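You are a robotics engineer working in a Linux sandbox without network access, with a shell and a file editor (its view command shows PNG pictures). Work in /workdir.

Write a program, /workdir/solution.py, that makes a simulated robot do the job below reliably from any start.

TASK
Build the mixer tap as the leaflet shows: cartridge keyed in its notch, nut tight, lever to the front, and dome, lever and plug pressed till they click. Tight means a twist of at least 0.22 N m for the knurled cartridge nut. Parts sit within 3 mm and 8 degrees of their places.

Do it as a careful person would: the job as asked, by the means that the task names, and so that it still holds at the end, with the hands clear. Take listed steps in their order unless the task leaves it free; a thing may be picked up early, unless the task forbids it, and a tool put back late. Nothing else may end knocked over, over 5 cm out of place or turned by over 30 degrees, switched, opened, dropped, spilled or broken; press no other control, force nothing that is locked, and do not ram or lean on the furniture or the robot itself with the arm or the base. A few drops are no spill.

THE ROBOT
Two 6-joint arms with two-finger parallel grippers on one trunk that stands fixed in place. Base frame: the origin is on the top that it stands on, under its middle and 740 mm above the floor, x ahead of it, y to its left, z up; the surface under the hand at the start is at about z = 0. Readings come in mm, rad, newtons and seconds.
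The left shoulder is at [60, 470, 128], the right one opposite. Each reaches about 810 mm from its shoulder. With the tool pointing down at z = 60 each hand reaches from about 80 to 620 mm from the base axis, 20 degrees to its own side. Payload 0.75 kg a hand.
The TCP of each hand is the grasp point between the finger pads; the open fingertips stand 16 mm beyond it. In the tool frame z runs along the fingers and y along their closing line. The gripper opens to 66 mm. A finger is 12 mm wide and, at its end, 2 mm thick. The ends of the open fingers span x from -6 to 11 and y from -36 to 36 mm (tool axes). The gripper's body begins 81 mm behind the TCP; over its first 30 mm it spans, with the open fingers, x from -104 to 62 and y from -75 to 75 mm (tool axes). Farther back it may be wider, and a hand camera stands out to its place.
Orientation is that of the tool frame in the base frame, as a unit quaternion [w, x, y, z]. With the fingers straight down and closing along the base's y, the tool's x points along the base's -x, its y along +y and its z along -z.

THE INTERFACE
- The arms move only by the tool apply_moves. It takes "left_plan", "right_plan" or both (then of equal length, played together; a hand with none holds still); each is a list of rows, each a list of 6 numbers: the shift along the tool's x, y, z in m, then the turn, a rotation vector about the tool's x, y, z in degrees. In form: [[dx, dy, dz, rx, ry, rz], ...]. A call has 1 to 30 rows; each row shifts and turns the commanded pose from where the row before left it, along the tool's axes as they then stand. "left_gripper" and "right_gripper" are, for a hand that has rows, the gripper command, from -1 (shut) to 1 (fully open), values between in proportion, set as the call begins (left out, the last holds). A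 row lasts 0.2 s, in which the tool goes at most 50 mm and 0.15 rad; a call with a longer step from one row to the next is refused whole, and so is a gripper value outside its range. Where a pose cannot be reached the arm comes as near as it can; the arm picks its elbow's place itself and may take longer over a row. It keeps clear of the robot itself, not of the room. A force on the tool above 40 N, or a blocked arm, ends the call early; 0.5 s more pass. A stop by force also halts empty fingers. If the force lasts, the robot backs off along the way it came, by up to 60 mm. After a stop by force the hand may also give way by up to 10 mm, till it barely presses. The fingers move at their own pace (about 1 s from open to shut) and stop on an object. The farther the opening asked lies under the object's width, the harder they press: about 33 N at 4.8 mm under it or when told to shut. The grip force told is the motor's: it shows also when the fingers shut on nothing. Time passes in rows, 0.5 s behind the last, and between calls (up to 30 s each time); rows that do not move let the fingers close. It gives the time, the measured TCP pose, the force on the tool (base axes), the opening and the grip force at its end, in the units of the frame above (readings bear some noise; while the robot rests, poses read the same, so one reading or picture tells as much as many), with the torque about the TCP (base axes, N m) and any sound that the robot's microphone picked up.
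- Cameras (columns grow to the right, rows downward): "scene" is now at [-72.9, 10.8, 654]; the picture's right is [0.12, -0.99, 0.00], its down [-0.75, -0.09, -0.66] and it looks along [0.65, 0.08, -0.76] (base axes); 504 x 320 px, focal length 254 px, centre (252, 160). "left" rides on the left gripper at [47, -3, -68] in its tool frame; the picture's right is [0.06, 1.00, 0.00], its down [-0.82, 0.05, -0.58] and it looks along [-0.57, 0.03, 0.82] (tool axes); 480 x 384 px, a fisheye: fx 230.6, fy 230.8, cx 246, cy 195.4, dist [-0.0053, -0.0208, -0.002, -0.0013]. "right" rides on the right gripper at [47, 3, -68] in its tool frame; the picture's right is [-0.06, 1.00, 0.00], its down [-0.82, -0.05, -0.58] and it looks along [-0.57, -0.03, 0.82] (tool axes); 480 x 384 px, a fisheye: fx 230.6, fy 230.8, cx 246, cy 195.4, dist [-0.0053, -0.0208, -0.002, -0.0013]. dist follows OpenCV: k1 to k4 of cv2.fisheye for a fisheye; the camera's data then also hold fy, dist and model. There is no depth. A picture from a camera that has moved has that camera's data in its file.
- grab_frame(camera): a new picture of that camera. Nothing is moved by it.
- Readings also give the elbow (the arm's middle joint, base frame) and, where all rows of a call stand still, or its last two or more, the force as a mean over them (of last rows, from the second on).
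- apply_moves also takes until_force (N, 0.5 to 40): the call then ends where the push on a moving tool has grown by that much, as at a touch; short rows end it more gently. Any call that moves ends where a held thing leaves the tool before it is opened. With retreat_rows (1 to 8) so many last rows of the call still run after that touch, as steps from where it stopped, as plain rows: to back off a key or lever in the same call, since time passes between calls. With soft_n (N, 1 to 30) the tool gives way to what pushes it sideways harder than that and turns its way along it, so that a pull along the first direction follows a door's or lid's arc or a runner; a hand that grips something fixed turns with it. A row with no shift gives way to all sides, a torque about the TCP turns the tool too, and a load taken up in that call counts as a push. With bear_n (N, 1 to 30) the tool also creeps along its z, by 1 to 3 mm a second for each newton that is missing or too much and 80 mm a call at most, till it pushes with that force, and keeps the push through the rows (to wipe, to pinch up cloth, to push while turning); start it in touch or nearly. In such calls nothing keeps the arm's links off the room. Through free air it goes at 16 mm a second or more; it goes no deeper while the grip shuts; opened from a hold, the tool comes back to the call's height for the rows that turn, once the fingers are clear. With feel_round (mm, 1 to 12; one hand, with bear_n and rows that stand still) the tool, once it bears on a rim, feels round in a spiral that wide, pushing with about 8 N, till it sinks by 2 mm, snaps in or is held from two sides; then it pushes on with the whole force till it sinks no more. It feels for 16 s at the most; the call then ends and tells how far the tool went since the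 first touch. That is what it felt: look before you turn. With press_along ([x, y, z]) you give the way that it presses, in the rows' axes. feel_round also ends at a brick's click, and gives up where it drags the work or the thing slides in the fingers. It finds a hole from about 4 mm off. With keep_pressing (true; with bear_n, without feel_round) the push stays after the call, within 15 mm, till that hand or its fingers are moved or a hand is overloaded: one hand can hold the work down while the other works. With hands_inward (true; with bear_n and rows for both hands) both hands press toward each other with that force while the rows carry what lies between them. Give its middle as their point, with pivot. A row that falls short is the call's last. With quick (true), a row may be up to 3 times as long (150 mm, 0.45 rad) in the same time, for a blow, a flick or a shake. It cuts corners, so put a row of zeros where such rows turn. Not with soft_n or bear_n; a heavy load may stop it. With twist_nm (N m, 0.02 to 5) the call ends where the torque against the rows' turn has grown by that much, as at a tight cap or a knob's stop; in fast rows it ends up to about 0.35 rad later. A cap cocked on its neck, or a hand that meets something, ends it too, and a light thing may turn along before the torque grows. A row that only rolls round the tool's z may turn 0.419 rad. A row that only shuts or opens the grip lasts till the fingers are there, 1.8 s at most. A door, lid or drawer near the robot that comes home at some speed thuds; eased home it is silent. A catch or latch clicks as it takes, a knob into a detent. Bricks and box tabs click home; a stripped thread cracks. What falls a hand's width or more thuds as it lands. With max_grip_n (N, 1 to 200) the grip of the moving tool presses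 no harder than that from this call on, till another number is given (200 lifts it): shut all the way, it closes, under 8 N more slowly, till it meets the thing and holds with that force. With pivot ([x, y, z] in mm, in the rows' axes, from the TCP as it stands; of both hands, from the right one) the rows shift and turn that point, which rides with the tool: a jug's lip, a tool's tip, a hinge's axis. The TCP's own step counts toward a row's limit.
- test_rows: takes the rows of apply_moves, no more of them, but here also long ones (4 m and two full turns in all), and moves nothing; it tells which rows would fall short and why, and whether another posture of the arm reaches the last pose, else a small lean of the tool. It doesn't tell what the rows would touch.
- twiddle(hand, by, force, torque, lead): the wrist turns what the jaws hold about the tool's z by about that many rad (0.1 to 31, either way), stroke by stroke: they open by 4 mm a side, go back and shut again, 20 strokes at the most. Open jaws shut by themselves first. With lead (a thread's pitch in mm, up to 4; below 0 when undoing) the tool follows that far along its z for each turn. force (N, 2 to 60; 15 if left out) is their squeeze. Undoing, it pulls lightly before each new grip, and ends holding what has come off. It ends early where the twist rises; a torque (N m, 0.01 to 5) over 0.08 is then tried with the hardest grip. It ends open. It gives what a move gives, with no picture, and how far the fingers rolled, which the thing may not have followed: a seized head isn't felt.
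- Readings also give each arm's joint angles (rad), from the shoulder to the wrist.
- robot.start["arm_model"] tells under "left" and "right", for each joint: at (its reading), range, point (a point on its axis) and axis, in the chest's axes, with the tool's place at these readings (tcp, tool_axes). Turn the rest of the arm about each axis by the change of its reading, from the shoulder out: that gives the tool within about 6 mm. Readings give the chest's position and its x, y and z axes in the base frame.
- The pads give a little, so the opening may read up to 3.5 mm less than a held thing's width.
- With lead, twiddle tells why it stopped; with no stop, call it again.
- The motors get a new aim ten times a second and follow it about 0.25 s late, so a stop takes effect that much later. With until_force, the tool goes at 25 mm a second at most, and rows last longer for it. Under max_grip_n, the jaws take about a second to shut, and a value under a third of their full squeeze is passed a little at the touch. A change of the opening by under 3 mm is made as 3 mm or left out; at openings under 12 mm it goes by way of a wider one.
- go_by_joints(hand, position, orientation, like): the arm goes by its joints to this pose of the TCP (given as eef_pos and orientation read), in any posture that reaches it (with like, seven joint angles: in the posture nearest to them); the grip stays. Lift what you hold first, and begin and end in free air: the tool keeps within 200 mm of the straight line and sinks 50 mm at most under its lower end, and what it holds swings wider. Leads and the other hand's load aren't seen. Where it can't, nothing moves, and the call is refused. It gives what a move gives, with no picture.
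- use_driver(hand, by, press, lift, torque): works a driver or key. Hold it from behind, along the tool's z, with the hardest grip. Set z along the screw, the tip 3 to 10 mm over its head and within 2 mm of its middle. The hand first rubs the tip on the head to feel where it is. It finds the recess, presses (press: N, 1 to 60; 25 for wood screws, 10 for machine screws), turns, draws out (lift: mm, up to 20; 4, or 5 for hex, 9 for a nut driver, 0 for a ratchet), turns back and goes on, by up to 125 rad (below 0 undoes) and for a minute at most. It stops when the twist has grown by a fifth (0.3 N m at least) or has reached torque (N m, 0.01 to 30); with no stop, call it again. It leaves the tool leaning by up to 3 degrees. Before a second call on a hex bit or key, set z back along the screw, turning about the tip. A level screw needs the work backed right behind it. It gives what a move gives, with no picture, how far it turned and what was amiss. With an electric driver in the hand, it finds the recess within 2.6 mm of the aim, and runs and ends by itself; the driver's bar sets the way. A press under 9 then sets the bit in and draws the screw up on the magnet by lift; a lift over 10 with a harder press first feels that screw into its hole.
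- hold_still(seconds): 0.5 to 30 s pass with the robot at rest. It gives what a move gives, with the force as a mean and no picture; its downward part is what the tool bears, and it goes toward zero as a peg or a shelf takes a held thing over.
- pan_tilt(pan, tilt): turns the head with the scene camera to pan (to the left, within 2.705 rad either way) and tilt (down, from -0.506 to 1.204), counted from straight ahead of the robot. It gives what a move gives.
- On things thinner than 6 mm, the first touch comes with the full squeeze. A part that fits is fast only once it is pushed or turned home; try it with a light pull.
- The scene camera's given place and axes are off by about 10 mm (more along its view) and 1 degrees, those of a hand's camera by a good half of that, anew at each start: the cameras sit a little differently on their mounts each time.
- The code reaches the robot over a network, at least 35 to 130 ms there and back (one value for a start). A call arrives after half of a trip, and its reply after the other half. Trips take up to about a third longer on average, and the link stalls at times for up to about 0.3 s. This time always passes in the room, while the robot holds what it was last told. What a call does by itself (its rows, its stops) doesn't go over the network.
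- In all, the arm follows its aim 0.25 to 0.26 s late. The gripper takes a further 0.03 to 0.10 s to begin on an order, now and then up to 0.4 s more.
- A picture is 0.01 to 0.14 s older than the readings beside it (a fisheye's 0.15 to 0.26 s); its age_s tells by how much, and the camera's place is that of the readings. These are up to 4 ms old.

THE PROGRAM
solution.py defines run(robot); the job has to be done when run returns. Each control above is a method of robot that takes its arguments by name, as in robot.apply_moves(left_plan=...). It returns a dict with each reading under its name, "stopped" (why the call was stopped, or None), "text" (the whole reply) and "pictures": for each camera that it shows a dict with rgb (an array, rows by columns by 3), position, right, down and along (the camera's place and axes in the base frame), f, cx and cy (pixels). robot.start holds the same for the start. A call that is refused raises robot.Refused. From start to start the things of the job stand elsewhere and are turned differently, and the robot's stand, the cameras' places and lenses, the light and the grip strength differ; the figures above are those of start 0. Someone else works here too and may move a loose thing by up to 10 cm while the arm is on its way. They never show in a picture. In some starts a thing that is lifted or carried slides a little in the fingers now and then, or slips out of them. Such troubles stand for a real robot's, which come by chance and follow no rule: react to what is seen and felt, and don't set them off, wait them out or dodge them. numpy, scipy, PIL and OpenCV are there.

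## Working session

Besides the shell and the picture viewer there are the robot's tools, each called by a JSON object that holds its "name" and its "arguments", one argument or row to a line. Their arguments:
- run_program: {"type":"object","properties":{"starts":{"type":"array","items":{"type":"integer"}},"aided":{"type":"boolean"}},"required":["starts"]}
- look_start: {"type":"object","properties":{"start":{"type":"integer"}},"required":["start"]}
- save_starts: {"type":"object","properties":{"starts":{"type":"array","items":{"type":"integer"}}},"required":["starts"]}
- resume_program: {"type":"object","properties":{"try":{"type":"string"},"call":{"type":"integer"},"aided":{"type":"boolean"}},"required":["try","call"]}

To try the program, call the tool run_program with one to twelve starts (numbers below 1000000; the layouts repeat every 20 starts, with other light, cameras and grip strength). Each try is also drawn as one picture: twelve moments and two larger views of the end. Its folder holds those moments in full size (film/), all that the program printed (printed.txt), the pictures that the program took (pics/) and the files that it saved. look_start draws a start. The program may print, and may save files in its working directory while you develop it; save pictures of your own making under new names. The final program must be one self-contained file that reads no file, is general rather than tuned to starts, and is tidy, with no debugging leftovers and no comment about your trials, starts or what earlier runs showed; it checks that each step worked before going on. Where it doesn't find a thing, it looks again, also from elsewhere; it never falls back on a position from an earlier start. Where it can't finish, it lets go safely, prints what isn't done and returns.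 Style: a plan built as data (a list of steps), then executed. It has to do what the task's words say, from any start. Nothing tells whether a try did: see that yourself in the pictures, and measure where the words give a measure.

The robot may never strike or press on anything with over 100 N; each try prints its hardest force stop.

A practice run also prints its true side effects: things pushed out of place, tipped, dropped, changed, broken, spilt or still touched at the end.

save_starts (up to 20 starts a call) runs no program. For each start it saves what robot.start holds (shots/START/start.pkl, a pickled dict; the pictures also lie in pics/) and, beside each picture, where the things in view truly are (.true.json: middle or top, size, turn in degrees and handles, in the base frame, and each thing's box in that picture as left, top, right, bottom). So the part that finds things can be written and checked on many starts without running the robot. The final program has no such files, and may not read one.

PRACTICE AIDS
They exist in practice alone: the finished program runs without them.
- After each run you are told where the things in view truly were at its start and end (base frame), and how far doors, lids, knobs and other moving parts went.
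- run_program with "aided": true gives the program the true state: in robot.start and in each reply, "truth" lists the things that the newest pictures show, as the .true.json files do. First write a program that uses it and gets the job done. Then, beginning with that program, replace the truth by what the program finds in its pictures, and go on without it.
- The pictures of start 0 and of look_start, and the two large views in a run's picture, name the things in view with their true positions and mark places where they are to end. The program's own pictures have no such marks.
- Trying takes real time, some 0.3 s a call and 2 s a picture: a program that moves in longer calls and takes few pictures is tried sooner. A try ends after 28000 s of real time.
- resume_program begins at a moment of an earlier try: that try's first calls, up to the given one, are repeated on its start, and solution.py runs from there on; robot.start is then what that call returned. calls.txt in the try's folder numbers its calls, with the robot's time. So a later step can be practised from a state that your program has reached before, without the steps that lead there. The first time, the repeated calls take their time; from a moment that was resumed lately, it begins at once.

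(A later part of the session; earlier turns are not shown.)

```bash
cd /workdir; cat src/b_view.py; cat dev/harness.py; cat dev/ed.py; cat dev/stub.sh dev/inj.sh dev/sum.sh dev/exp_inject.py
```

```text
# ------------------------------------------------------------------ outlines
# An outline is an array of edge samples. Each row holds a point, the edge's direction,
# the direction across the edge, and how the colour changes in that direction.

LIGHTER = np.full(3, 0.58)
WARMER = np.array([1.06, 0.0, -1.06])
REDDER = np.array([1.2, -1.2, 0.0])
BESIDE_WHITE = np.array([0.2, -0.4, -1.0])
PLAINER = np.array([-0.4, 0.3, 1.1])
DARKER, COOLER, CHANGED = -LIGHTER, -WARMER, np.zeros(3)


def line(a, b, across, change, count):
    a, b = np.array(a, float), np.array(b, float)
    points = a + (b - a) * ((np.arange(count) + 0.5) / count)[:, None]
    return np.hstack([points, np.tile(np.r_[unit(b - a), across, change], (count, 1))])


def circle(radius, z, change, count, start=0.0, end=360.0):
    out = heading(start + (end - start) * (np.arange(count) + 0.5) / count)
    return np.hstack([radius * out + z * UP, np.cross(UP, out), out, np.tile(change, (count, 1))])


def sides(radius, low, high, change, count, eye):
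    """The two edges of an upright cylinder as seen from eye."""
    towards = np.degrees(np.arctan2(eye[1], eye[0]))
    half = np.degrees(np.arccos(min(radius / (np.hypot(*eye[:2]) + 1e-9), 1)))
    return np.vstack([line(radius * out + low * UP, radius * out + high * UP, out, change, count)
                      for out in heading(np.array([towards - half, towards + half]))])


def box_edges(middle, half):
    edges = []
    for axis, signs in product(range(3), product((-1, 1), repeat=2)):
        across, along = np.insert(signs, axis, 0), np.eye(3)[axis] * half
        edge = middle + across * half
        edges.append(line(edge - along, edge + along, unit(across), CHANGED, int(half[axis] / 3) + 2))
    return np.vstack(edges)


def placed(T, outline):
    """An outline moved by a pose, or by each of an array of poses."""
    points, turn = carry(T, outline[:, :3]), np.swapaxes(T[..., :3, :3], -1, -2)
    return np.concatenate([points, outline[:, 3:6] @ turn, outline[:, 6:9] @ turn, outline[:, 9:] + 0 * points], -1)


def drum(radius, low, high):
    """Corner points of a cylinder."""
    rim = radius * heading(np.arange(0.0, 360, 15))
    return np.vstack([rim + low * UP, rim + high * UP])


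# ------------------------------------------------------------------ pictures

def pick(image, pixels):
    """Image values at an array of pixel places; zero outside the image."""
    flat = pixels.reshape(-1, 2).astype(np.float32)
    count = len(flat)
    flat = np.vstack([flat, np.zeros((1024 - count % 1024, 2), np.float32)]).reshape(-1, 1024, 2)
    values = cv2.remap(image, flat, None, cv2.INTER_LINEAR)
    return values.reshape(-1, *image.shape[2:])[:count].reshape(pixels.shape[:-1] + image.shape[2:])


def response(step, change):
    """How strongly colour steps go the way that an outline expects."""
    return np.where(np.any(change, -1), (step * change).sum(-1), 0.6 * np.linalg.norm(step, axis=-1))


class View:
    """A picture, its lens, the camera's pose and the pixels that nothing hides."""

    def __init__(self, picture):
        self.rgb = cv2.GaussianBlur(np.asarray(picture["rgb"], np.float32), (0, 0), 0.6)
        self.focal = np.array([picture["f"], picture.get("fy", picture["f"])])
        self.centre = np.array([picture["cx"], picture["cy"]]) - 0.5
        self.fisheye = picture.get("dist")
        axes = np.array([picture["right"], picture["down"], picture["along"]]).T
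        left, _, right = np.linalg.svd(axes)
        self.camera = pose(picture["position"], left @ right)
        self.blurred, self.grains = {}, {}
        self.white, self.registered = self.rgb.mean((0, 1)) + 4, False
        rows, columns = np.indices(self.rgb.shape[:2])
        self.clear = np.zeros(rows.shape, np.float32)
        self.clear[3:-3, 3:-3] = 1
        if self.fisheye is not None:
            self.clear[np.hypot(columns - self.centre[0], rows - self.centre[1]) > self.focal[0]] = 0

    def pixels(self, points):
        """Pixel places of points that are given in the camera's frame."""
        off_axis = np.hypot(points[..., 0], points[..., 1]) + 1e-9
        angle = np.minimum(np.arctan2(off_axis, points[..., 2]), 1.5)
        if self.fisheye is None:
            radius = np.tan(angle)
        else:
            radius = angle * np.polyval([*self.fisheye[::-1], 1], angle * angle)
        return points[..., :2] * (radius / off_axis)[..., None] * self.focal + self.centre

    def seen(self, points):
        return self.pixels(carry(inverse(self.camera), points))

    def without(self, solids):
        """The mask of clear pixels, less those that the given convex solids cover."""
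        clear = self.clear.copy()
        for corners in solids:
            ahead = carry(inverse(self.camera), corners)
            ahead = ahead[ahead[:, 2] > 0]
            if len(ahead) > 2:
                cv2.fillConvexPoly(clear, cv2.convexHull(self.pixels(ahead).round().astype(np.int32)), 0)
        return clear

    def balance(self, points, clear):
        """Take the usual colour at these points as the measure of all colours."""
        places = self.seen(points)
        places = places[pick(clear, places) > 0.99]
        if len(places):
            self.white = np.median(pick(self.rgb, places), 0) + 4

    def tinted(self, colours, tint):
        """Which colours lie within the bounds tint."""
        shades = np.log((colours + 4) / self.white) @ [[1 / 3, 1, -0.5], [1 / 3, 0, 1], [1 / 3, -1, -0.5]]
        return ((shades > np.min(tint, 1)) & (shades < np.max(tint, 1))).all(-1)

    def project(self, outline):
        """Pixel places and outward normals of an outline given in the camera's frame."""
        points = outline[..., :3]
        places = self.pixels(points)
        along = unit(self.pixels(points + 0.1 * outline[..., 3:6]) - places)
        normals = np.stack([along[..., 1], -along[..., 0]], -1)
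        across = self.pixels(points + 0.1 * outline[..., 6:9]) - places
        return places, normals * np.sign((normals * across).sum(-1, keepdims=True))

    def match(self, outline, reach, clear):
        """For each sample: the best edge within reach pixels, its normal, whether there is
        one, and whether the sample is in sight."""
        places, normals = self.project(outline)
        offsets = span(reach + 2.5, 0.5)
        colours = pick(self.rgb, places[:, None] + offsets[:, None] * normals[:, None])
        steps, offsets = colours[:, 4:] - colours[:, :-4], offsets[2:-2]
        strength = response(steps, outline[:, None, 9:])
        peaks = (strength >= np.roll(strength, 1, 1)) & (strength > np.roll(strength, -1, 1))
        peaks &= (np.abs(offsets) <= reach + 0.5) & (strength > 9)
        best = (peaks * np.minimum(strength, 70) * np.exp(-(offsets / reach) ** 2)).argmax(1)
        # Colour is blurrier than brightness, so the whole step tells the edge's exact place.
        size = np.linalg.norm(steps, axis=-1)
        near = np.abs(offsets - offsets[best][:, None]) <= 1
        top, rows = np.clip((size * near).argmax(1), 1, len(offsets) - 2), np.arange(len(best))
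        before, at, after = size[rows, top - 1], size[rows, top], size[rows, top + 1]
        fine = np.clip((before - after) / np.minimum(before - 2 * at + after, -1e-6), -1, 1) / 4
        edges = places + (offsets[top] + fine)[:, None] * normals
        in_sight = pick(clear, places) > 0.99
        return edges, normals, peaks.any(1) & in_sight & (pick(clear, edges) > 0.99), in_sight

    def rate(self, outlines, blur, clear):
        """Edge support, from 0 to 1, for each of many outlines given in the camera's frame."""
        places, normals = self.project(outlines)
        if blur not in self.blurred:
            self.blurred[blur] = cv2.GaussianBlur(self.rgb, (0, 0), blur)
        soft = self.blurred[blur]
        steps = pick(soft, places + blur * normals) - pick(soft, places - blur * normals)
        weights = pick(clear, places)
        support = np.clip(response(steps, outlines[..., 9:]) / 25, -0.3, 1)
        return (support * weights).sum(-1) / (weights.sum(-1) + 0.2 * weights.shape[-1] + 1)

    def grain(self, blur):
        """For each pixel, a vector at twice the angle across the edges within blur pixels.
        It is 1 long at a clear edge and cancels out in clutter."""
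        blur = 2 ** (round(2 * np.log2(max(blur, 1))) / 2)
        if blur not in self.grains:
            doubled = ((cv2.Sobel(self.rgb, -1, 1, 0) + 1j * cv2.Sobel(self.rgb, -1, 0, 1)) ** 2).sum(-1)
            doubled *= self.clear / (np.abs(doubled) + 40 ** 2)
            field = blur * cv2.GaussianBlur(np.dstack([doubled.real, doubled.imag]), (0, 0), blur)
            self.grains[blur] = field / np.maximum(np.linalg.norm(field, axis=-1, keepdims=True), 1)
        return self.grains[blur]


Fit = namedtuple("Fit", "values spread hits share")


def fit_edges(sights, spread, reaches, start=None, noise=1.0):
    """Find the parameters that lay outlines on the edges in pictures.

    A sight is a view, its mask of clear pixels, and a function from the parameters to an
    outline in its camera's frame. The parameters lie around zero with covariance spread."""
    prior = np.linalg.inv(spread)
    values = np.zeros(len(spread)) if start is None else np.array(start, float)
    for reach in reaches:
        matches = [view.match(outline_at(values), reach, clear) for view, clear, outline_at in sights]
        edges, normals, found, in_sight = map(np.concatenate, zip(*matches))

        def misses(step):
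            places = [view.pixels(outline_at(values + step)[:, :3]) for view, _, outline_at in sights]
            return ((np.vstack(places) - edges) * normals).sum(1)

        miss, slope = slopes(misses, len(values))
        for _ in range(4):
            weights = found / (1 + (3 * miss / reach) ** 2) / (noise * max(1, reach / 3)) ** 2
            information = slope.T @ (slope * weights[:, None]) + prior
            step = -np.linalg.solve(information, slope.T @ (weights * miss) + prior @ values)
            values, miss = values + step, miss + slope @ step
    hits = (found * np.exp(-miss ** 2)).sum()
    return Fit(values, np.linalg.inv(information), hits, hits / max(in_sight.sum(), 1))
import pickle, os, sys, time, numpy as np
np.set_printoptions(precision=2,suppress=True,linewidth=200)
NAMES={'black base ring':'black ring','white slide ring':'white ring','swivel spout':'spout','blue tap cartridge':'cartridge','knurled cartridge nut':'nut','chrome dome':'dome','tap lever':'lever','red lever plug':'plug'}
class Spy:
    """development only: counts and logs the calls"""
    def __init__(s,robot,n=0):
        s.__dict__.update(robot=robot,n=n,last=robot.start,truth=robot.start.get('truth'),f=open('log.txt','a'),k=0,picture=None,g=open('replies.txt','a'))
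        s.y0=([t['centre'][1] for t in s.truth or [] if t['name']=='tap body']+[None])[0]
    def log(s,*a):
        print(f'[{s.n} {s.last.get("time_s",0):.0f}s]',*a,file=s.f,flush=True)
    def __getattr__(s,name):
        t=getattr(s.robot,name)
        if name in('start','Refused'): return t
        def call(**kw):
            s.n+=1
            r=t(**kw)
            if r.get('truth'): s.truth=r['truth']
            if name=='grab_frame': s.picture=r['pictures'][kw['camera']]
            else:
                s.last=r
                print(f'#{s.n}',name,{k:(np.round(v,4).tolist() if 'plan' in k else v) for k,v in kw.items()},'\n',r['text'].split('truth')[0],file=s.g,flush=True)
                head=[l for l in r['text'].split('\n') if not l.startswith(('left','right','chest','head pan','time_s','truth','stops so far'))]
                if head or r['stopped']: s.log('   >>',name,{k:v for k,v in kw.items() if 'plan' not in k},r['stopped'],'|',' '.join(head)[:500])
            return r
        return call
    def keep(s,tag,view=None,**what):
        s.k+=1
        small=dict(camera=view.camera,clear=np.packbits(view.clear>0.5),white=view.white,registered=view.registered)
        pickle.dump(dict(tag=tag,pic=s.picture,truth=s.truth,n=s.n,small=small,y0=s.y0,**what),open(f'v{s.k:03d}.pkl','wb'))
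        return s.k
    def true(s,name,T):
        from core import carry,yaw_of,wrap
        if not s.truth or s.y0 is None: return ''
        ts=[t for t in s.truth if NAMES.get(t['name'])==name]
        if not ts: return 'TRUE unseen'
        def miss(t): return carry(T,{'spout':(71,0,42.5),'lever':(37,0,19),'cartridge':(2,0,34.5)}.get(name,(0,0,t['size'][2]/2)))-np.array(t['centre'])+[275,s.y0,0]
        t=min(ts,key=lambda t:np.linalg.norm(miss(t)))
        return f"| ERR {miss(t).round(1)} tilt {t['tilt']}"+(f" dyaw {wrap(yaw_of(T)-t['yaw']+(0 if name=='spout' else 90)):.0f}" if name in('spout','lever','cartridge') else '')
def save(job,name):
    r=job.robot;job.robot=None
    for a in job.arms:a.robot=None
    pickle.dump((job,r.n,r.y0),open(f'ck_{name}.pkl','wb'));job.robot=r
    for a in job.arms:a.robot=r
    r.log('CHECKPOINT',name,'call',r.n)
def restore(robot,path):
    job,n,y0=pickle.load(open(path,'rb'));job.robot=Spy(robot,n);job.robot.y0=y0
    for a in job.arms:
        a.robot=job.robot
        if a.side+'_eef_pos' in robot.start:
            d=np.linalg.norm(np.array(robot.start[a.side+'_eef_pos'])-a.reply[a.side+'_eef_pos'])
            if d>3 and a.reply['time_s']==max(b.reply['time_s'] for b in job.arms): raise SystemExit(f'replay differs by {d} mm')
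    return job
def true_parts(truth):
    from core import upright,pose,rotation,carry
    y0=[t for t in truth if t['name']=='tap body'][0]['centre'][1];out=[]
    for t in truth:
        n={'black base ring':'black ring','white slide ring':'white ring','swivel spout':'spout','blue tap cartridge':'cartridge','knurled cartridge nut':'nut','chrome dome':'dome','tap lever':'lever','red lever plug':'plug'}.get(t['name'])
        if not n: continue
        c=np.array(t['centre'])-[275,y0,0];yaw=t['yaw']-(90 if n in('cartridge','lever') else 0)
        off={'spout':(71,0,42.5),'lever':(37,0,19),'cartridge':(2,0,34.5)}.get(n,(0,0,t['size'][2]/2))
        T=pose(c,rotation((0,0,yaw))@rotation((0,t['tilt'] if n in('spout','lever') else 0,0)))@pose(-np.array(off))
        out.append((n,T))
    return out
def tell(robot,*names):
    y0=[t for t in robot.start['truth'] if t['name']=='tap body'] if robot.start.get('truth') else None
    for t in robot.truth or []:
        if any(n in t['name'] for n in names): robot.log('      TRUE',t['name'],t['centre'],t['yaw'],t['tilt'],t['foot_top_z'],{k:v for k,v in t.items() if k not in('name','centre','yaw','tilt','foot_top_z','size','box')})
E_='/workdir/src/e_kinds.py';F='/workdir/src/f_job.py';G='/workdir/src/g_build.py';C='/workdir/src/c_arm.py';B='/workdir/src/b_view.py';A='/workdir/src/a_geom.py';D='/workdir/src/d_parts.py'
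def sub(path, old, new, count=1):
    s=open(path).read()
    assert old in s, (path, old)
    open(path,'w').write(s.replace(old,new,count))
def between(path, a, b, new):
    s=open(path).read()
    i=s.index(a); j=s.index(b,i)
    open(path,'w').write(s[:i]+new+s[j:])
#!/bin/bash
cd /workdir; bash dev/build.sh
printf "import sys; sys.path.insert(0,'/workdir/dev')\nfrom core import run\n" > solution.py
#!/bin/bash
# usage: inj.sh "python list or None" P SEED
cd /workdir; bash dev/build.sh
printf "import sys; sys.path.insert(0,'/workdir/dev')\nimport exp_inject as e\ne.ONLY=$1;e.P=${2:-1};e.SEED=${3:-0}\nrun=e.run\n" > solution.py
#!/bin/bash
# usage: sum.sh RUN [width]
cd /workdir/runs; for d in $1*; do echo "== $d"; grep "DROP\|TROUBLE\|study\|turn up\|put down\|left the tool\|Traceback" $d/log.txt | sed 's/^\[\([0-9]*\) [0-9]*s\] */\1 /; s/\[ *\([0-9]\.[0-9]*\) [^]]*\] | ERR/\1 ERR/' | tr -s ' ' | cut -c1-${2:-130} | head -${3:-30}; tail -1 $d/printed.txt | grep -i "stopped\|error" | cut -c1-150; done
"""Practice only: lets parts fall on the way to the tap, to exercise the recovery."""
import core
from core import *
from harness import *
P=1.0; ONLY=None; SEED=0
class Clumsy(Job):
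    def put_on(self,step,part,arm,end):
        n=sum(p.fitted for p in self.parts)
        done=self.__dict__.setdefault('dropped',set())
        rng=np.random.default_rng([int(abs(self.arms[0].rest[0])*1e4),n,SEED])
        if n in done or rng.random()>P or (ONLY and step.name not in ONLY): return core.Job0.put_on(self,step,part,arm,end)
        done.add(n)
        a=arm.tool()@part.in_hand;b=upright(*self.axis(),self.top()+22,end)
        d=difference(b,a);mid=nudged(a,d*rng.uniform(0.1,0.95));mid[2,3]=b[2,3]
        while arm.solve(mid@inverse(part.in_hand)) is None: mid=nudged(mid,difference(b,mid)*.3)
        self.travel(arm,mid@inverse(part.in_hand))
        self.note('DROP',step.name,mid[:3,3])
        T=nudged(arm.tool(),np.r_[unit(d[:3]*[1,1,0])*15,0,0,0])
        arm.follow(arm.line_to(T),**{arm.side+'_gripper':1.0})
        arm.lost=True;part.pose=arm.tool()@part.in_hand
        raise Trouble('dropped on purpose')
core.Job0=core.Job;core.Job=Clumsy;core.ATTEMPTS=4
run=core.run
```

```bash
cd /workdir; cp -r src old/src8; grep -n "stroke\|tighten" runs/041_start4[1-8]/log.txt runs/041_start5*/log.txt | sed 's/^runs\/041_//; s/log.txt:[0-9]*://' | cut -c1-190 | tr -s ' ' | head -120
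```

```text
start41/[276 354s] stroke 0 left True -2.69 49.1 [-1.85 4.1 0.19] [-0.34, -0.05, 0.07] [ 0.34 0.2 139.12] | ERR [ 0.6 -0.1 2.3] tilt 0
start41/[287 385s] stroke 1 left True -2.68 48.0 [ 2.97 -5.39 0.7 ] [0.0, 0.24, 0.03] [ 0.43 0.07 137.16] | ERR [ 0.6 -0.1 4.3] tilt 0
start41/[298 416s] stroke 2 left True -2.68 49.5 [-0.95 3.09 -0.05] [-0.33, 0.16, 0.06] [ 0.5 0.04 138.36] | ERR [ 0.6 -0.1 5.3] tilt 0
start41/[307 439s] stroke 3 left False 0.04 48.0 [-1.77 4.03 4.74] [0.03, -0.28, 0.02] [ 0.07 0.63 136.19] | ERR [ 0.6 -0.1 6.3] tilt 0
start41/[308 440s] tighten -0.019 0.044 [0.17, -0.35, 0.27]
start41/[309 441s] tighten -0.033 0.038 [0.28, -0.12, 0.43]
start42/[308 403s] stroke 0 left True -2.69 48.5 [0.44 1. 1.51] [-0.31, 0.09, 0.04] [ 0.56 -1.59 137.27] | ERR [0.7 0.1 2.2] tilt 0
start42/[319 432s] stroke 1 left True -2.69 48.5 [-1.85 3.92 -2.3 ] [-0.21, -0.09, 0.09] [ 0.52 -0.39 139.55] | ERR [0.7 0.1 4.2] tilt 0
start42/[330 463s] stroke 2 left True -2.69 48.1 [-1.73 4.26 0.16] [-0.33, -0.05, 0.05] [ 0.99 -1.24 137.15] | ERR [0.7 0.1 5.2] tilt 0
start42/[340 488s] stroke 3 left False -0.18 48.1 [-1.03 2.08 -1.3 ] [-0.16, -0.01, -0.13] [ -0.29 -0.44 134.58] | ERR [0.7 0.1 6.2] tilt 0
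start42/[341 489s] tighten -0.022 -0.173 [0.08, -0.14, 0.12]
start42/[342 490s] tighten -0.04 -0.175 [0.01, -0.38, 0.39]
start42/[343 492s] tighten -0.055 -0.18 [0.12, -0.2, 0.6]
start43/[275 352s] stroke 0 left True -2.69 47.9 [ 1.74 -4.42 9.22] [0.31, -0.01, 0.07] [ 0.15 -0.32 136.53] | ERR [-0.4 -0. 1.5] tilt 0
start43/[289 386s] stroke 1 left True -2.68 49.3 [-1.81 2.83 0.47] [-0.02, -0.17, 0.08] [ 0.08 0.01 137.5 ] | ERR [-0.4 -0. 3.5] tilt 0
start43/[300 415s] stroke 2 left True -2.69 47.9 [-1.6 1.79 0.09] [-0.03, -0.19, 0.06] [ 0.89 -0.56 135.85] | ERR [-0.4 -0. 4.5] tilt 0
start43/[310 440s] stroke 3 left False 0.05 47.9 [ 3.16 -4.03 3.7 ] [0.05, 0.31, -0.26] [ -0.78 0.9 135.34] | ERR [-0.4 -0. 5.5] tilt 0
start43/[311 441s] tighten -0.02 0.052 [0.07, 0.26, 0.0]
start43/[312 442s] tighten -0.04 0.052 [0.12, 0.12, 0.26]
start43/[313 444s] tighten -0.057 0.049 [0.12, 0.09, 0.45]
start44/[257 318s] stroke 0 right True 2.68 47.7 [0.55 0.46 5.24] [-0.07, -0.23, 0.03] [ -0.12 0.13 136.9 ] | ERR [-0.6 0.7 1.3] tilt 0
start44/[270 349s] stroke 1 right True 2.69 49.2 [-0.12 -1.61 1.35] [-0.19, 0.14, 0.1] [ -0.2 -0.82 137.21] | ERR [-0.6 0.7 3.3] tilt 0
start44/[283 381s] stroke 2 right True 2.69 47.7 [-1.47 -3.56 3.24] [-0.03, 0.27, 0.06] [ -0.2 0.15 135.71] | ERR [-0.6 0.7 4.3] tilt 0
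start44/[293 405s] stroke 3 right False -0.09 47.7 [-2.04 -2.75 -3.3 ] [0.14, -0.12, -0.37] [ -0.08 -0.04 134.28] | ERR [-0.6 0.7 5.3] tilt 0
start44/[294 406s] tighten 0.023 -0.096 [0.3, -0.01, 0.05]
start44/[295 408s] tighten 0.041 -0.094 [0.08, 0.35, 0.21]
start44/[296 409s] tighten 0.054 -0.087 [0.2, 0.17, 0.44]
start45/[276 360s] stroke 0 right True 2.7 49.3 [-0.92 -2.92 -1.86] [0.18, -0.25, 0.01] [ -0.09 -1.58 137.79] | ERR [0.6 0.9 1.7] tilt 0
start45/[287 390s] stroke 1 right True 2.69 47.9 [ 1.32 3.08 -0.07] [0.15, -0.34, 0.03] [ -0.31 -1.14 139.31] | ERR [0.6 0.9 3.7] tilt 0
start45/[299 422s] stroke 2 right True 2.69 49.3 [ 1.37 3.3 -1.5 ] [0.07, -0.22, 0.06] [ -0.51 -0.21 136.95] | ERR [0.6 0.9 4.7] tilt 0
start45/[312 449s] stroke 3 right False -0.27 47.9 [2.03 5.09 3.8 ] [-0.17, -0.07, -0.31] [ -0.28 -0.61 136.48] | ERR [0.6 0.9 5.7] tilt 0
start45/[313 450s] tighten 0.02 -0.272 [-0.17, -0.18, -0.11]
start45/[314 451s] tighten 0.04 -0.272 [0.01, -0.16, 0.17]
start45/[315 453s] tighten 0.059 -0.271 [-0.1, -0.05, 0.44]
start46/[295 402s] stroke 0 left True -2.69 48.6 [-1.48 3.17 0.09] [-0.32, -0.06, 0.07] [ 0.89 -1.5 138.5 ] | ERR [ 0. -0.2 1.7] tilt 0
start46/[306 432s] stroke 1 left True -2.69 48.6 [-0.54 1.81 0.21] [-0.1, -0.08, 0.09] [ -0.02 -0.42 137.47] | ERR [ 0. -0.2 3.7] tilt 0
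start46/[318 463s] stroke 2 left True -2.69 48.4 [ 2.14 -5.27 6.05] [0.26, -0.02, 0.01] [ -0.27 -0.62 134.42] | ERR [ 0. -0.2 4.7] tilt 0
start46/[328 488s] stroke 3 left False 0.22 48.8 [ 0.1 -0.3 1. ] [0.04, -0.05, -0.18] [ -0.46 -0.02 136.32] | ERR [-1. -0.2 5.7] tilt 0
start46/[329 490s] tighten -0.024 0.227 [-0.23, 0.23, 0.09]
start46/[330 491s] tighten -0.042 0.225 [-0.24, 0.16, 0.3]
start46/[331 492s] tighten -0.053 0.216 [-0.2, 0.08, 0.48]
start47/[306 390s] stroke 0 right True 2.68 47.8 [-0.17 -1.39 3.37] [-0.03, 0.18, 0.08] [ -0.1 0.29 136.37] | ERR [-0.3 1. 1.2] tilt 0
start47/[318 420s] stroke 1 right True 2.69 49.1 [-0.5 0.05 4.27] [0.06, -0.06, 0.07] [ 0.14 0.41 134.73] | ERR [-0.3 1. 3.2] tilt 0
start47/[329 449s] stroke 2 right True 2.69 48.1 [-0.7 -1.04 0.14] [0.2, -0.16, 0.03] [ -0.14 0.45 136.63] | ERR [-0.3 1. 4.2] tilt 0
start47/[340 474s] stroke 3 right False -0.1 47.8 [2.79 4.2 3.6 ] [-0.24, 0.03, -0.33] [ 0.32 -0.15 133.07] | ERR [-0.3 1. 5.2] tilt 0
start47/[341 475s] tighten 0.021 -0.106 [-0.26, 0.0, -0.07]
start47/[342 476s] tighten 0.041 -0.106 [0.1, 0.16, 0.23]
start47/[343 477s] tighten 0.056 -0.101 [0.01, 0.21, 0.48]
start48/[357 480s] stroke 0 left True -2.69 47.8 [-0.95 0.67 -0.86] [-0.01, -0.03, 0.06] [ -0.17 -0.01 138.24] | ERR [0.7 0.1 1.8] tilt 0
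start48/[370 511s] stroke 1 left True -2.69 49.2 [ 1. -2.72 4.42] [0.06, 0.16, 0.04] [ -0.48 0.77 136.88] | ERR [ 0.7 -0.9 3.8] tilt 0
start48/[381 542s] stroke 2 left True -2.7 47.8 [-0.06 0.35 -0.62] [-0.12, 0.13, 0.04] [ 0.59 0.08 137.5 ] | ERR [ 0.7 -0.9 4.8] tilt 0
start48/[393 574s] stroke 3 left False -2.37 12.0 [ 2.42 -1.16 -5.9 ] [0.04, -0.08, 0.03] [ 14.64 0.31 137.09] | ERR [ 14.7 -10.9 4.8] tilt 0
start48/[394 576s] tighten -0.003 -2.389 [-0.12, -0.14, 0.03]
start48/[395 577s] tighten -0.005 -2.407 [-0.11, -0.15, 0.03]
start48/[396 578s] tighten -0.008 -2.424 [-0.13, -0.16, 0.05]
start48/[397 579s] tighten -0.014 -2.438 [0.1, 0.12, 0.02]
start48/[398 581s] tighten -0.009 -2.463 [0.01, -0.12, 0.07]
start48/[399 582s] tighten -0.007 -2.485 [0.01, -0.12, 0.05]
start48/[400 583s] tighten -0.007 -2.505 [-0.07, -0.12, 0.05]
start48/[401 584s] tighten -0.008 -2.524 [-0.01, -0.07, 0.06]
start48/[402 586s] tighten -0.006 -2.546 [0.14, 0.01, 0.05]
start48/[403 587s] tighten -0.01 -2.562 [0.17, 0.04, 0.04]
start48/[417 622s] stroke 4 left True -2.69 0.0 [-1.85 2.84 -0.1 ] [0.04, 0.02, -0.02] [ -0.62 0.97 129.86] | ERR [11.7 59.1 5.8] tilt 0
start48/[429 655s] stroke 5 left True -2.69 0.0 [ 0.15 0.24 -0.39] [-0.01, -0.05, -0.01] [ -1.41 0.44 129.27] | ERR [ 6.7 62.1 5.8] tilt 0
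start48/[442 689s] stroke 6 left True -2.69 0.0 [-4.01 7.44 -2.33] [-0.14, -0.1, 0.03] [ 0.08 0.35 134.46] | ERR [ 6.7 62.1 5.8] tilt 0
start50/[479 649s] stroke 0 right True 2.69 48.4 [-3.78 -5.64 1.13] [0.16, -0.12, 0.05] [ -0.36 1.21 138.72] | ERR [ 0.1 -0.7 1.7] tilt 0
start50/[491 680s] stroke 1 right True 2.69 47.8 [-2.13 -3.47 0.54] [0.25, -0.26, 0.04] [ 0.06 1.57 136.08] | ERR [ 0.1 -0.7 3.7] tilt 0
start50/[504 711s] stroke 2 right True 2.68 48.7 [-0.13 -1.21 2.64] [-0.03, 0.14, 0.04] [ -0.15 2.32 134.55] | ERR [ 0.1 -0.7 4.7] tilt 0
start50/[514 734s] stroke 3 right False -0.17 48.1 [-2.61 -3.7 0.7 ] [0.02, -0.05, -0.25] [ -0.23 -0.69 137.89] | ERR [ 0.1 -0.7 5.7] tilt 0
start50/[515 735s] tighten 0.02 -0.173 [-0.36, -0.11, 0.01]
start50/[516 736s] tighten 0.04 -0.173 [-0.29, -0.11, 0.2]
start50/[517 738s] tighten 0.053 -0.166 [0.19, 0.09, 0.52]
start51/[267 317s] stroke 0 right True 2.69 49.1 [0.7 0.75 0.03] [0.03, -0.21, 0.05] [ 0.08 -1.43 141.52] | ERR [0.6 0.4 2.3] tilt 0
start51/[282 350s] stroke 1 right True 2.69 48.8 [-2.85 -7.76 -0.45] [0.25, 0.02, 0.06] [ 0.01 0.49 140.63] | ERR [0.6 0.4 4.3] tilt 0
start51/[293 380s] stroke 2 right True 2.68 48.4 [1.77 3.21 3.46] [-0.2, 0.2, 0.06] [ 0.07 0.25 136.13] | ERR [0.6 0.4 5.3] tilt 0
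start51/[303 404s] stroke 3 right False -0.24 49.5 [1.9 3.8 2.5] [-0.11, 0.12, -0.29] [ -0.02 0.23 136.18] | ERR [0.6 0.4 6.3] tilt 0
start51/[304 405s] tighten 0.023 -0.239 [-0.07, 0.3, -0.09]
start51/[305 406s] tighten 0.043 -0.239 [-0.17, 0.29, 0.1]
start51/[306 407s] tighten 0.058 -0.234 [-0.13, 0.16, 0.43]
```

```bash
cd /workdir; awk '/^#38[6-9] |^#39[0-4] /{p=1} /^#395 /{p=0} p' runs/041_start48/replies.txt | grep -v "^right\|^chest\|^head\|elbow\|orientation" | cut -c1-260 | sed 's/_plan.: \[\(\[[^]]*\]\).*\]\]/_plan \1...]/' | head -120; grep -i "nut\|tight" runs/041_start41/*.txt | grep -v "log.txt\|replies" | head
```

```text
#386 apply_moves {'left_plan [-0.0007, -0.0009, 0.0056, -0.3334, 0.1865, 0.6592]...]} 
 time_s: 555.8
left_eef_pos: [282.0, 17.0, 138.5]
left_ft_force: [0.8, -2.5, 2.5]
left_torque: [0.16, 0.02, 0.0]
left_width: 62.0
left_grip_force: 0.1
left_joint angles: [1.126, 0.576, 0.0, 1.025, -0.028, 1.585, 2.787]
left joints allow a turn about the tool's z of: [5.76, -0.175]
#387 apply_moves {'left_plan [-0.0003, 0.001, -0.0006, 0.4296, -0.0727, -0.0221]...]} 
 time_s: 556.8
left_eef_pos: [282.1, 17.8, 137.1]
left_ft_force: [1.2, -3.6, 1.7]
left_torque: [0.12, 0.14, 0.01]
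left_width: 62.0
left_grip_force: 0.0
left_joint angles: [1.126, 0.576, 0.0, 1.028, -0.03, 1.585, 2.787]
left joints allow a turn about the tool's z of: [5.76, -0.175]
#388 apply_moves {'left_plan': [[0.0, 0.0, 0.0, 0.0, 0.0, 0.0]], 'left_gripper': -1.0, 'max_grip_n': 20} 
 time_s: 558.5
left_eef_pos: [281.7, 17.3, 136.3]
left_ft_force: [0.1, -0.8, 2.3]
left_mean force: [1.42, -2.8, 4.41]
left_torque: [-0.12, 0.09, 0.02]
left_width: 49.2
left_grip_force: 16.2
left_joint angles: [1.129, 0.576, 0.0, 1.035, -0.035, 1.578, 2.789]
left joints allow a turn about the tool's z of: [5.76, -0.175]
#389 apply_moves {'left_plan [0.0002, 0.0002, 0.0019, 0.035, -0.0637, 0.0406]...]} 
 time_s: 560.0
left_eef_pos: [281.7, 17.4, 136.3]
left_ft_force: [1.2, -1.1, 7.9]
left_mean force: [1.4, -1.31, 8.04]
left_torque: [0.06, 0.26, 0.01]
left_width: 49.2
left_grip_force: 16.1
left_joint angles: [1.129, 0.574, 0.0, 1.035, -0.037, 1.576, 2.789]
left joints allow a turn about the tool's z of: [5.76, -0.175]
#390 apply_moves {'left_plan': [[0.0, -0.0, -0.0, 0.0054, -0.0, 6.6337], [0.0, -0.0, -0.0, 0.0054, -0.0, 6.6337], [0.0, -0.0, -0.0, 0.0054, -0.0, 6.6337], [0.0, -0.0, -0.0, 0.0054, -0.0, 6.6337], [0.0, -0.0, -0.0, 0.0054, -0.0, 6.6337], [0.0, -0.0, -0.0, 0.005
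 time_s: 563.4
left_eef_pos: [281.2, 17.9, 135.5]
left_ft_force: [-0.6, -0.4, 10.1]
left_mean force: [-0.51, 1.54, 9.52]
left_torque: [0.12, 0.1, 0.02]
left_width: 49.2
left_grip_force: 15.9
left_joint angles: [1.131, 0.571, 0.0, 1.045, -0.037, 1.569, 1.405]
left joints allow a turn about the tool's z of: [4.363, -1.571]
#391 apply_moves {'left_plan': [[0.0, -0.0, -0.0, 0.0054, -0.0, 6.6845], [0.0, -0.0, -0.0, 0.0054, -0.0, 6.6845], [0.0, -0.0, -0.0, 0.0054, -0.0, 6.6845], [0.0, -0.0, -0.0, 0.0054, -0.0, 6.6845], [0.0, -0.0, -0.0, 0.0054, -0.0, 6.6845], [0.0, -0.0, -0.0, 0.005
 time_s: 566.8
left_eef_pos: [281.7, 18.0, 135.0]
left_ft_force: [-1.1, 0.5, 4.5]
left_mean force: [-0.23, -1.28, 4.88]
left_torque: [0.11, 0.1, 0.27]
left_width: 49.2
left_grip_force: 15.7
left_joint angles: [1.131, 0.571, 0.0, 1.047, -0.04, 1.567, 0.023]
left joints allow a turn about the tool's z of: [2.967, -2.967]
#392 apply_moves {'left_plan': [[0.0, -0.0, -0.0, 0.0054, -0.0, 6.6845], [0.0, -0.0, -0.0, 0.0054, -0.0, 6.6845], [0.0, -0.0, -0.0, 0.0054, -0.0, 6.6845], [0.0, -0.0, -0.0, 0.0054, -0.0, 6.6845], [0.0, -0.0, -0.0, 0.0054, -0.0, 6.6845], [0.0, -0.0, -0.0, 0.005
 time_s: 571.9
left_eef_pos: [290.3, 23.9, 134.3]
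left_ft_force: [3.9, 1.1, 8.6]
left_mean force: [3.74, 2.27, 7.79]
left_torque: [0.14, -0.1, 0.33]
left_width: 46.2
left_grip_force: 14.9
left_joint angles: [1.115, 0.571, 0.0, 1.049, -0.052, 1.571, -1.374]
left joints allow a turn about the tool's z of: [1.571, -4.363]
#393 apply_moves {'left_plan': [[0.0, -0.0, -0.0, 0.0055, -0.0, 6.7713], [0.0, -0.0, -0.0, 0.0055, -0.0, 6.7713], [0.0, -0.0, -0.0, 0.0055, -0.0, 6.7713], [0.0, -0.0, -0.0, 0.0055, -0.0, 6.7713], [0.0, -0.0, -0.0, 0.0055, -0.0, 6.7713], [0.0, -0.0, -0.0, 0.005
 time_s: 574.5
left_eef_pos: [296.3, 17.8, 136.0]
left_ft_force: [2.4, -1.2, -5.9]
left_torque: [0.04, -0.08, 0.03]
left_width: 12.0
left_grip_force: 10.4
left_joint angles: [1.11, 0.576, 0.0, 1.033, -0.054, 1.548, -2.372]
left joints allow a turn about the tool's z of: [0.698, -5.411]
stopped in row 9 (left hand): the held thing left the tool; the commanded pose is now the measured one
#394 apply_moves {'left_plan [0.0, -0.0, -0.0, 0.0009, -0.0, 1.1459]...]} 
 time_s: 575.8
left_eef_pos: [297.9, 19.2, 136.4]
left_ft_force: [0.1, 1.7, -2.7]
left_mean force: [0.32, 2.2, -2.89]
left_torque: [-0.12, -0.14, 0.03]
left_width: 0.0
left_grip_force: 21.3
left_joint angles: [1.108, 0.576, 0.0, 1.033, -0.059, 1.55, -2.389]
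left joints allow a turn about the tool's z of: [0.524, -5.411]
```

```bash
cd /workdir; awk '/CHECKPOINT step8/{p=1} p' runs/041_start51/log.txt | grep -v "look\|route" | cut -c1-170 | tr -s ' ' | head -90
```

```text
[421 531s] CHECKPOINT step8 call 421
[421 531s] plan plug right cost 5 room [39.59 inf 8.22] side 45 end 21 hand yaw 45 lean 15
[425 538s] spot [ 54.97 -225.11 13.5 ] [ 0.17 -0.33 0.15 0.05 0.04 -0.01] 52 0.79 0.76 | ERR [-0.1 -0. 1.5] tilt 0
[425 538s] key 0 | ERR [-0.1 -0. 1.5] tilt 0
[427 540s] spot [ 55.31 -225.26 12.61] [ 0.34 -0.14 -0.89 -0. -0.05 0.03] 45 0.69 0.66 | ERR [ 0.3 -0.2 0.6] tilt 0
[438 550s] spot [ 55.87 -224.6 11.99] [ 0.56 0.66 -0.62 0.06 0.01 0.01] 37 0.57 0.55 | ERR [ 0.8 0.5 -0. ] tilt 0
[443 554s] at [-2.77 -0.02 -2.05 -0.45 0.08 -0.29]
[444 556s] shut 16.4 33.4 [-2.95 -0.06 -2. -0.37 0.12 -0.38]
[445 556s] hold 16.4 [-0.46 -1.84 0.17 -0.51 -0.28 0.25] 28 0.59 0.55 tilt 0.1 | ERR [ 1.5 1.3 -0.1] tilt 0
[447 557s] hold 16.4 [-0.35 -0.11 0.45 0.04 -0.15 -0.02] 31 0.67 0.63 tilt 0.5 | ERR [ 1.5 1.1 -0.7] tilt 1
[449 558s] hold 16.4 [-0.12 -0.03 0.2 0.11 -0.01 -0.05] 33 0.71 0.66 tilt 0.3 | ERR [ 1. 1. -0.9] tilt 0
[451 562s] hold 16.4 [ 0.05 0.03 -0.28 -0.09 -0.02 0.04] 30 0.65 0.61 tilt 0.9 | ERR [ 1.3 1.3 -0.8] tilt 1
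[451 562s] axis lever [ -0.14 0.2 147.97] 78 0.64
[454 565s] hold 16.4 [ 0.38 -0.04 -0.34 0.17 0.69 -0.08] 31 0.68 0.64 tilt 0.6 | ERR [ 0.6 1.5 -0.1] tilt 0
[454 565s] axis lever [ -0.18 0.45 147.55] 69 0.61
[459 570s] over [ -0.04 -0.5 179.56] tilt 0.2 yaw 21.1 F [2. 3.2 1.3] w 16.4
[460 571s] down 172.5 [ 0.82 1.25 176.84] tilt 0.7 yaw 21.1 F [3.4 6.6 2.5] w 16.4
[461 572s] down 172.5 [ -0.22 1.56 177.01] tilt 0.7 yaw 21.2 F [2.4 5.3 2. ] w 16.4
[464 574s] hold 16.4 [-0.16 0.09 0.05 0.04 -0.58 -0.02] 30 0.66 0.62 tilt 0.9 | ERR [0.9 1.1 0.3] tilt 1
[464 574s] axis lever [ -0.07 0.53 147.71] 75 0.62
[467 577s] over [ 0.24 -0.61 181.04] tilt 0.0 yaw 21.2 F [1.4 3.5 2.6] w 16.4
[468 578s] down 172.5 [ -0.71 -0.92 176.28] tilt 0.3 yaw 21.3 F [1.6 2.9 3.2] w 16.4
[469 579s] down 172.5 [ -0.06 0.4 175.12] tilt 0.1 yaw 21.3 F [1. 2.9 2.4] w 16.4
[470 580s] down 172.5 [ -0.06 0.31 174.93] tilt 0.0 yaw 21.3 F [0.9 1.9 0.4] w 16.4
[473 582s] hold 16.4 [ 0.02 -0.07 0.03 -0.02 0.27 0.01] 29 0.64 0.6 tilt 0.3 | ERR [ 0.5 1.3 -0.3] tilt 0
[473 582s] axis lever [ -0.12 0.38 147.88] 69 0.61
[478 587s] over [ 2.54 -0.67 181.29] tilt 0.4 yaw 21.1 F [1.4 2.8 0.1] w 16.4
[479 588s] down 172.5 [ 0.51 0.51 175.61] tilt 0.3 yaw 21.1 F [3.6 6.6 3. ] w 16.4
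[480 589s] down 172.5 [ 1.41 -0.43 174.8 ] tilt 0.2 yaw 21.1 F [-0.2 0.6 -1.1] w 16.4
[483 591s] hold 16.4 [ 0.09 0.05 -0.1 -0.16 0.18 0.08] 32 0.71 0.67 tilt 0.1 | ERR [ 1.4 0.9 -0.2] tilt 0
[483 591s] axis lever [ -0.14 0.18 146.83] 73 0.64
[488 596s] over [ -0.51 1.14 180.12] tilt 0.4 yaw 21.0 F [0.7 2.9 0.9] w 16.4
[489 597s] down 172.5 [ -0.53 1.29 176.62] tilt 0.4 yaw 21.0 F [1.4 5.4 2.5] w 16.4
[490 598s] down 172.5 [ 0.53 0.61 174.73] tilt 0.4 yaw 21.1 F [2.8 5.7 3.1] w 16.4
[491 599s] down 172.5 [ -0.77 0.48 174.69] tilt 0.5 yaw 21.1 F [-0.7 -3. -2.6] w 16.4
[494 601s] hold 16.4 [-0.04 0.01 0.03 0.09 -0.06 -0.05] 31 0.69 0.65 tilt 0.5 | ERR [ 0.9 1.1 -0.1] tilt 1
[494 601s] axis lever [ 0.07 0.56 147.24] 73 0.63
[495 602s] over [ -1.31 0.1 179.12] tilt 0.1 yaw 21.1 F [-1.7 -4.6 -1.9] w 16.4
[496 603s] down 172.5 [ -0.67 0.42 176.24] tilt 0.0 yaw 21.1 F [0.9 3.3 2.4] w 16.4
[497 604s] down 172.5 [ -0.79 0.42 175.96] tilt 0.1 yaw 21.1 F [2.4 3.8 3.1] w 16.4
[500 606s] hold 16.4 [-0.04 -0.11 0.09 0.22 -0.11 -0.11] 32 0.7 0.66 tilt 0.0 | ERR [1.6 1. 0.5] tilt 0
[500 606s] axis lever [ 0.07 0.85 147.45] 69 0.62
[505 611s] over [ -0.08 -1.11 180.96] tilt 0.1 yaw 21.1 F [ 0.9 0.3 -1.3] w 16.4
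[506 612s] down 172.5 [ 0.39 -0.96 175.92] tilt 0.0 yaw 21.0 F [3.2 6. 2.5] w 16.4
[507 613s] down 172.5 [ 0.32 -1.12 175.73] tilt 0.1 yaw 21.0 F [4.2 7. 3.5] w 16.4
[510 615s] hold 16.4 [ 0.16 0.07 -0.23 -0.07 0.02 0.03] 30 0.65 0.61 tilt 0.2 | ERR [ 0.7 1.4 -0.2] tilt 0
[510 615s] axis lever [ 0.19 0.66 147.64] 78 0.66
[515 620s] over [ 2.2 1.08 182.52] tilt 0.0 yaw 21.0 F [0.6 1.6 1.3] w 16.4
[516 621s] down 172.5 [ 1.3 0.49 174.96] tilt 0.3 yaw 21.1 F [2.5 5.6 2.2] w 16.4
[517 622s] down 172.5 [ 1.32 0.61 174.82] tilt 0.2 yaw 21.1 F [2.6 5.5 2.3] w 16.4
[520 624s] hold 16.4 [-0.03 -0.1 0.01 0.15 -0.01 -0.07] 30 0.66 0.62 tilt 0.1 | ERR [1.4 1.7 0.5] tilt 0
[520 624s] axis lever [ -0.11 1.03 148. ] 72 0.62
[522 626s] over [ -1.31 1.48 178.71] tilt 0.3 yaw 21.0 F [4.1 7. 2.3] w 16.4
[523 627s] down 172.5 [ -1.61 0.67 177.06] tilt 0.4 yaw 20.9 F [2.4 7. 3.3] w 16.4
[524 628s] down 172.5 [ -1.27 1.29 174.99] tilt 0.2 yaw 20.9 F [3.3 5.7 2.7] w 16.4
[525 629s] down 172.5 [ -1.26 1.21 174.89] tilt 0.3 yaw 20.9 F [3.1 5.2 2.3] w 16.4
[528 631s] hold 16.4 [-0.03 0.03 0.08 -0.05 0.14 0.02] 31 0.67 0.63 tilt 0.3 | ERR [ 0.9 0.7 -0.1] tilt 1
[528 631s] axis lever [ 0.15 0.52 148.04] 77 0.68
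[531 634s] over [ -1.33 -1.38 179.54] tilt 0.1 yaw 21.1 F [3.4 6.1 2.5] w 16.4
[532 635s] down 172.5 [ -1.26 -1.15 175.12] tilt 0.2 yaw 21.1 F [3.5 6.8 2.7] w 16.4
[533 636s] down 172.5 [ -1.18 -1.08 175.03] tilt 0.2 yaw 21.1 F [2.9 6. 2.9] w 16.4
[536 638s] hold 16.4 [-0.03 0.02 -0. -0.04 -0.09 0.02] 32 0.72 0.67 tilt 0.4 | ERR [0.9 1.1 0.4] tilt 0
[536 638s] axis lever [ 0.09 0.86 147.67] 75 0.66
[541 643s] over [ 1. -1.6 181.22] tilt 0.1 yaw 21.1 F [-0.7 1. 0.5] w 16.4
[542 644s] down 172.5 [ 1.77 -2.09 179.16] tilt 0.2 yaw 21.1 F [1.9 5.7 2.8] w 16.4
[543 645s] down 172.5 [ 1.59 -1.91 178.75] tilt 0.1 yaw 21.2 F [2.6 4.8 3.6] w 16.4
[543 645s] TROUBLE plug the plug does not go on
[544 646s] put down plug [ 30. -120. 12.] tilt 0 lean 15
[547 652s] hold 16.4 [-0.41 -0.04 0.71 -0.03 -0.34 0.02] 32 0.71 0.67 tilt 1.2 | ERR [ 1.5 1.2 -1. ] tilt 1
[585 699s] found plug [ 32.86 -115.89 11.56] yaw 0 tilt 1.5 0.65
[593 712s] study plug 3 [ 33.18 -115.34 18.89] tilt 2 [0.74 1.97 0.74 1.6 0.74 0.95 0.74 1.47 0.74 0.66] | ERR [ 1.2 0.7 -0.1] tilt 0
[593 712s] CHECKPOINT found1_1 call 593
[593 712s] plan plug right cost 5 room [18.31 inf 6.18] side 55 end 11 hand yaw 54 lean 15
[597 730s] spot [ 36.2 -127.74 11.83] [ 3.18 -12.59 -0.06 0.01 -0.01 -0.02] 4 0.06 0.06 | ERR [ 77.4 -15.9 -0.2] tilt 0
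[597 730s] TROUBLE plug the plug is no longer where it was
[631 773s] found plug [ -40.12 -111.13 12.76] yaw 0 tilt 2.0 0.66
[639 787s] study plug 3 [ -40.28 -110.96 19.1 ] tilt 1 [0.75 1.29 0.74 1.62 0.74 1.06 0.74 1.56 0.74 1.86] | ERR [0.7 1. 0.1] tilt 0
[639 787s] CHECKPOINT found2_1 call 639
[639 787s] plan plug right cost 6 room [16.66 inf 6.94] side 65 end 1 hand yaw 66 lean 20
[643 805s] spot [ -40.09 -112.01 12.75] [ 0.08 -1.16 0.65 -0.04 0.05 0.02] 53 0.8 0.77 | ERR [ 0.8 -0.1 0.8] tilt 0
[643 805s] key 0 | ERR [ 0.8 -0.1 0.8] tilt 0
[645 806s] spot [ -39.57 -111.68 12.59] [ 0.51 0.32 -0.16 -0.05 0.04 -0.01] 47 0.73 0.7 | ERR [1.3 0.2 0.6] tilt 0
[648 808s] spot [ -39.6 -111.36 12.57] [-0.03 0.32 -0.02 -0.09 0.12 0.04] 47 0.76 0.72 | ERR [1.3 0.5 0.6] tilt 0
[648 808s] at [-0.14 0.56 -0.49 0.09 0.28 -0.18]
[649 809s] shut 16.4 32.9 [ 0.14 1.03 0.57 -0.06 0.2 0.2 ]
[650 809s] hold 16.4 [-0.17 -0.36 0.22 -0.27 0.57 0.18] 24 0.6 0.55 tilt 0.4 | ERR [0.9 0.6 0.4] tilt 0
[652 811s] hold 16.4 [-0.26 -0.1 -0.07 -0.04 -0.99 0.03] 32 0.78 0.73 tilt 0.9 | ERR [1.6 0.8 0.7] tilt 1
[654 812s] hold 16.4 [ 0.05 0.05 -0.21 -0.1 -0.13 0.06] 31 0.78 0.73 tilt 0.3 | ERR [0.9 0.6 0.4] tilt 1
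[656 816s] hold 16.4 [-0.2 0.04 0.68 0.02 0.73 -0.01] 29 0.69 0.65 tilt 1.0 | ERR [ 2. 0.8 -0.5] tilt 2
[656 816s] axis lever [ 0.44 0.6 147.62] 76 0.64
```

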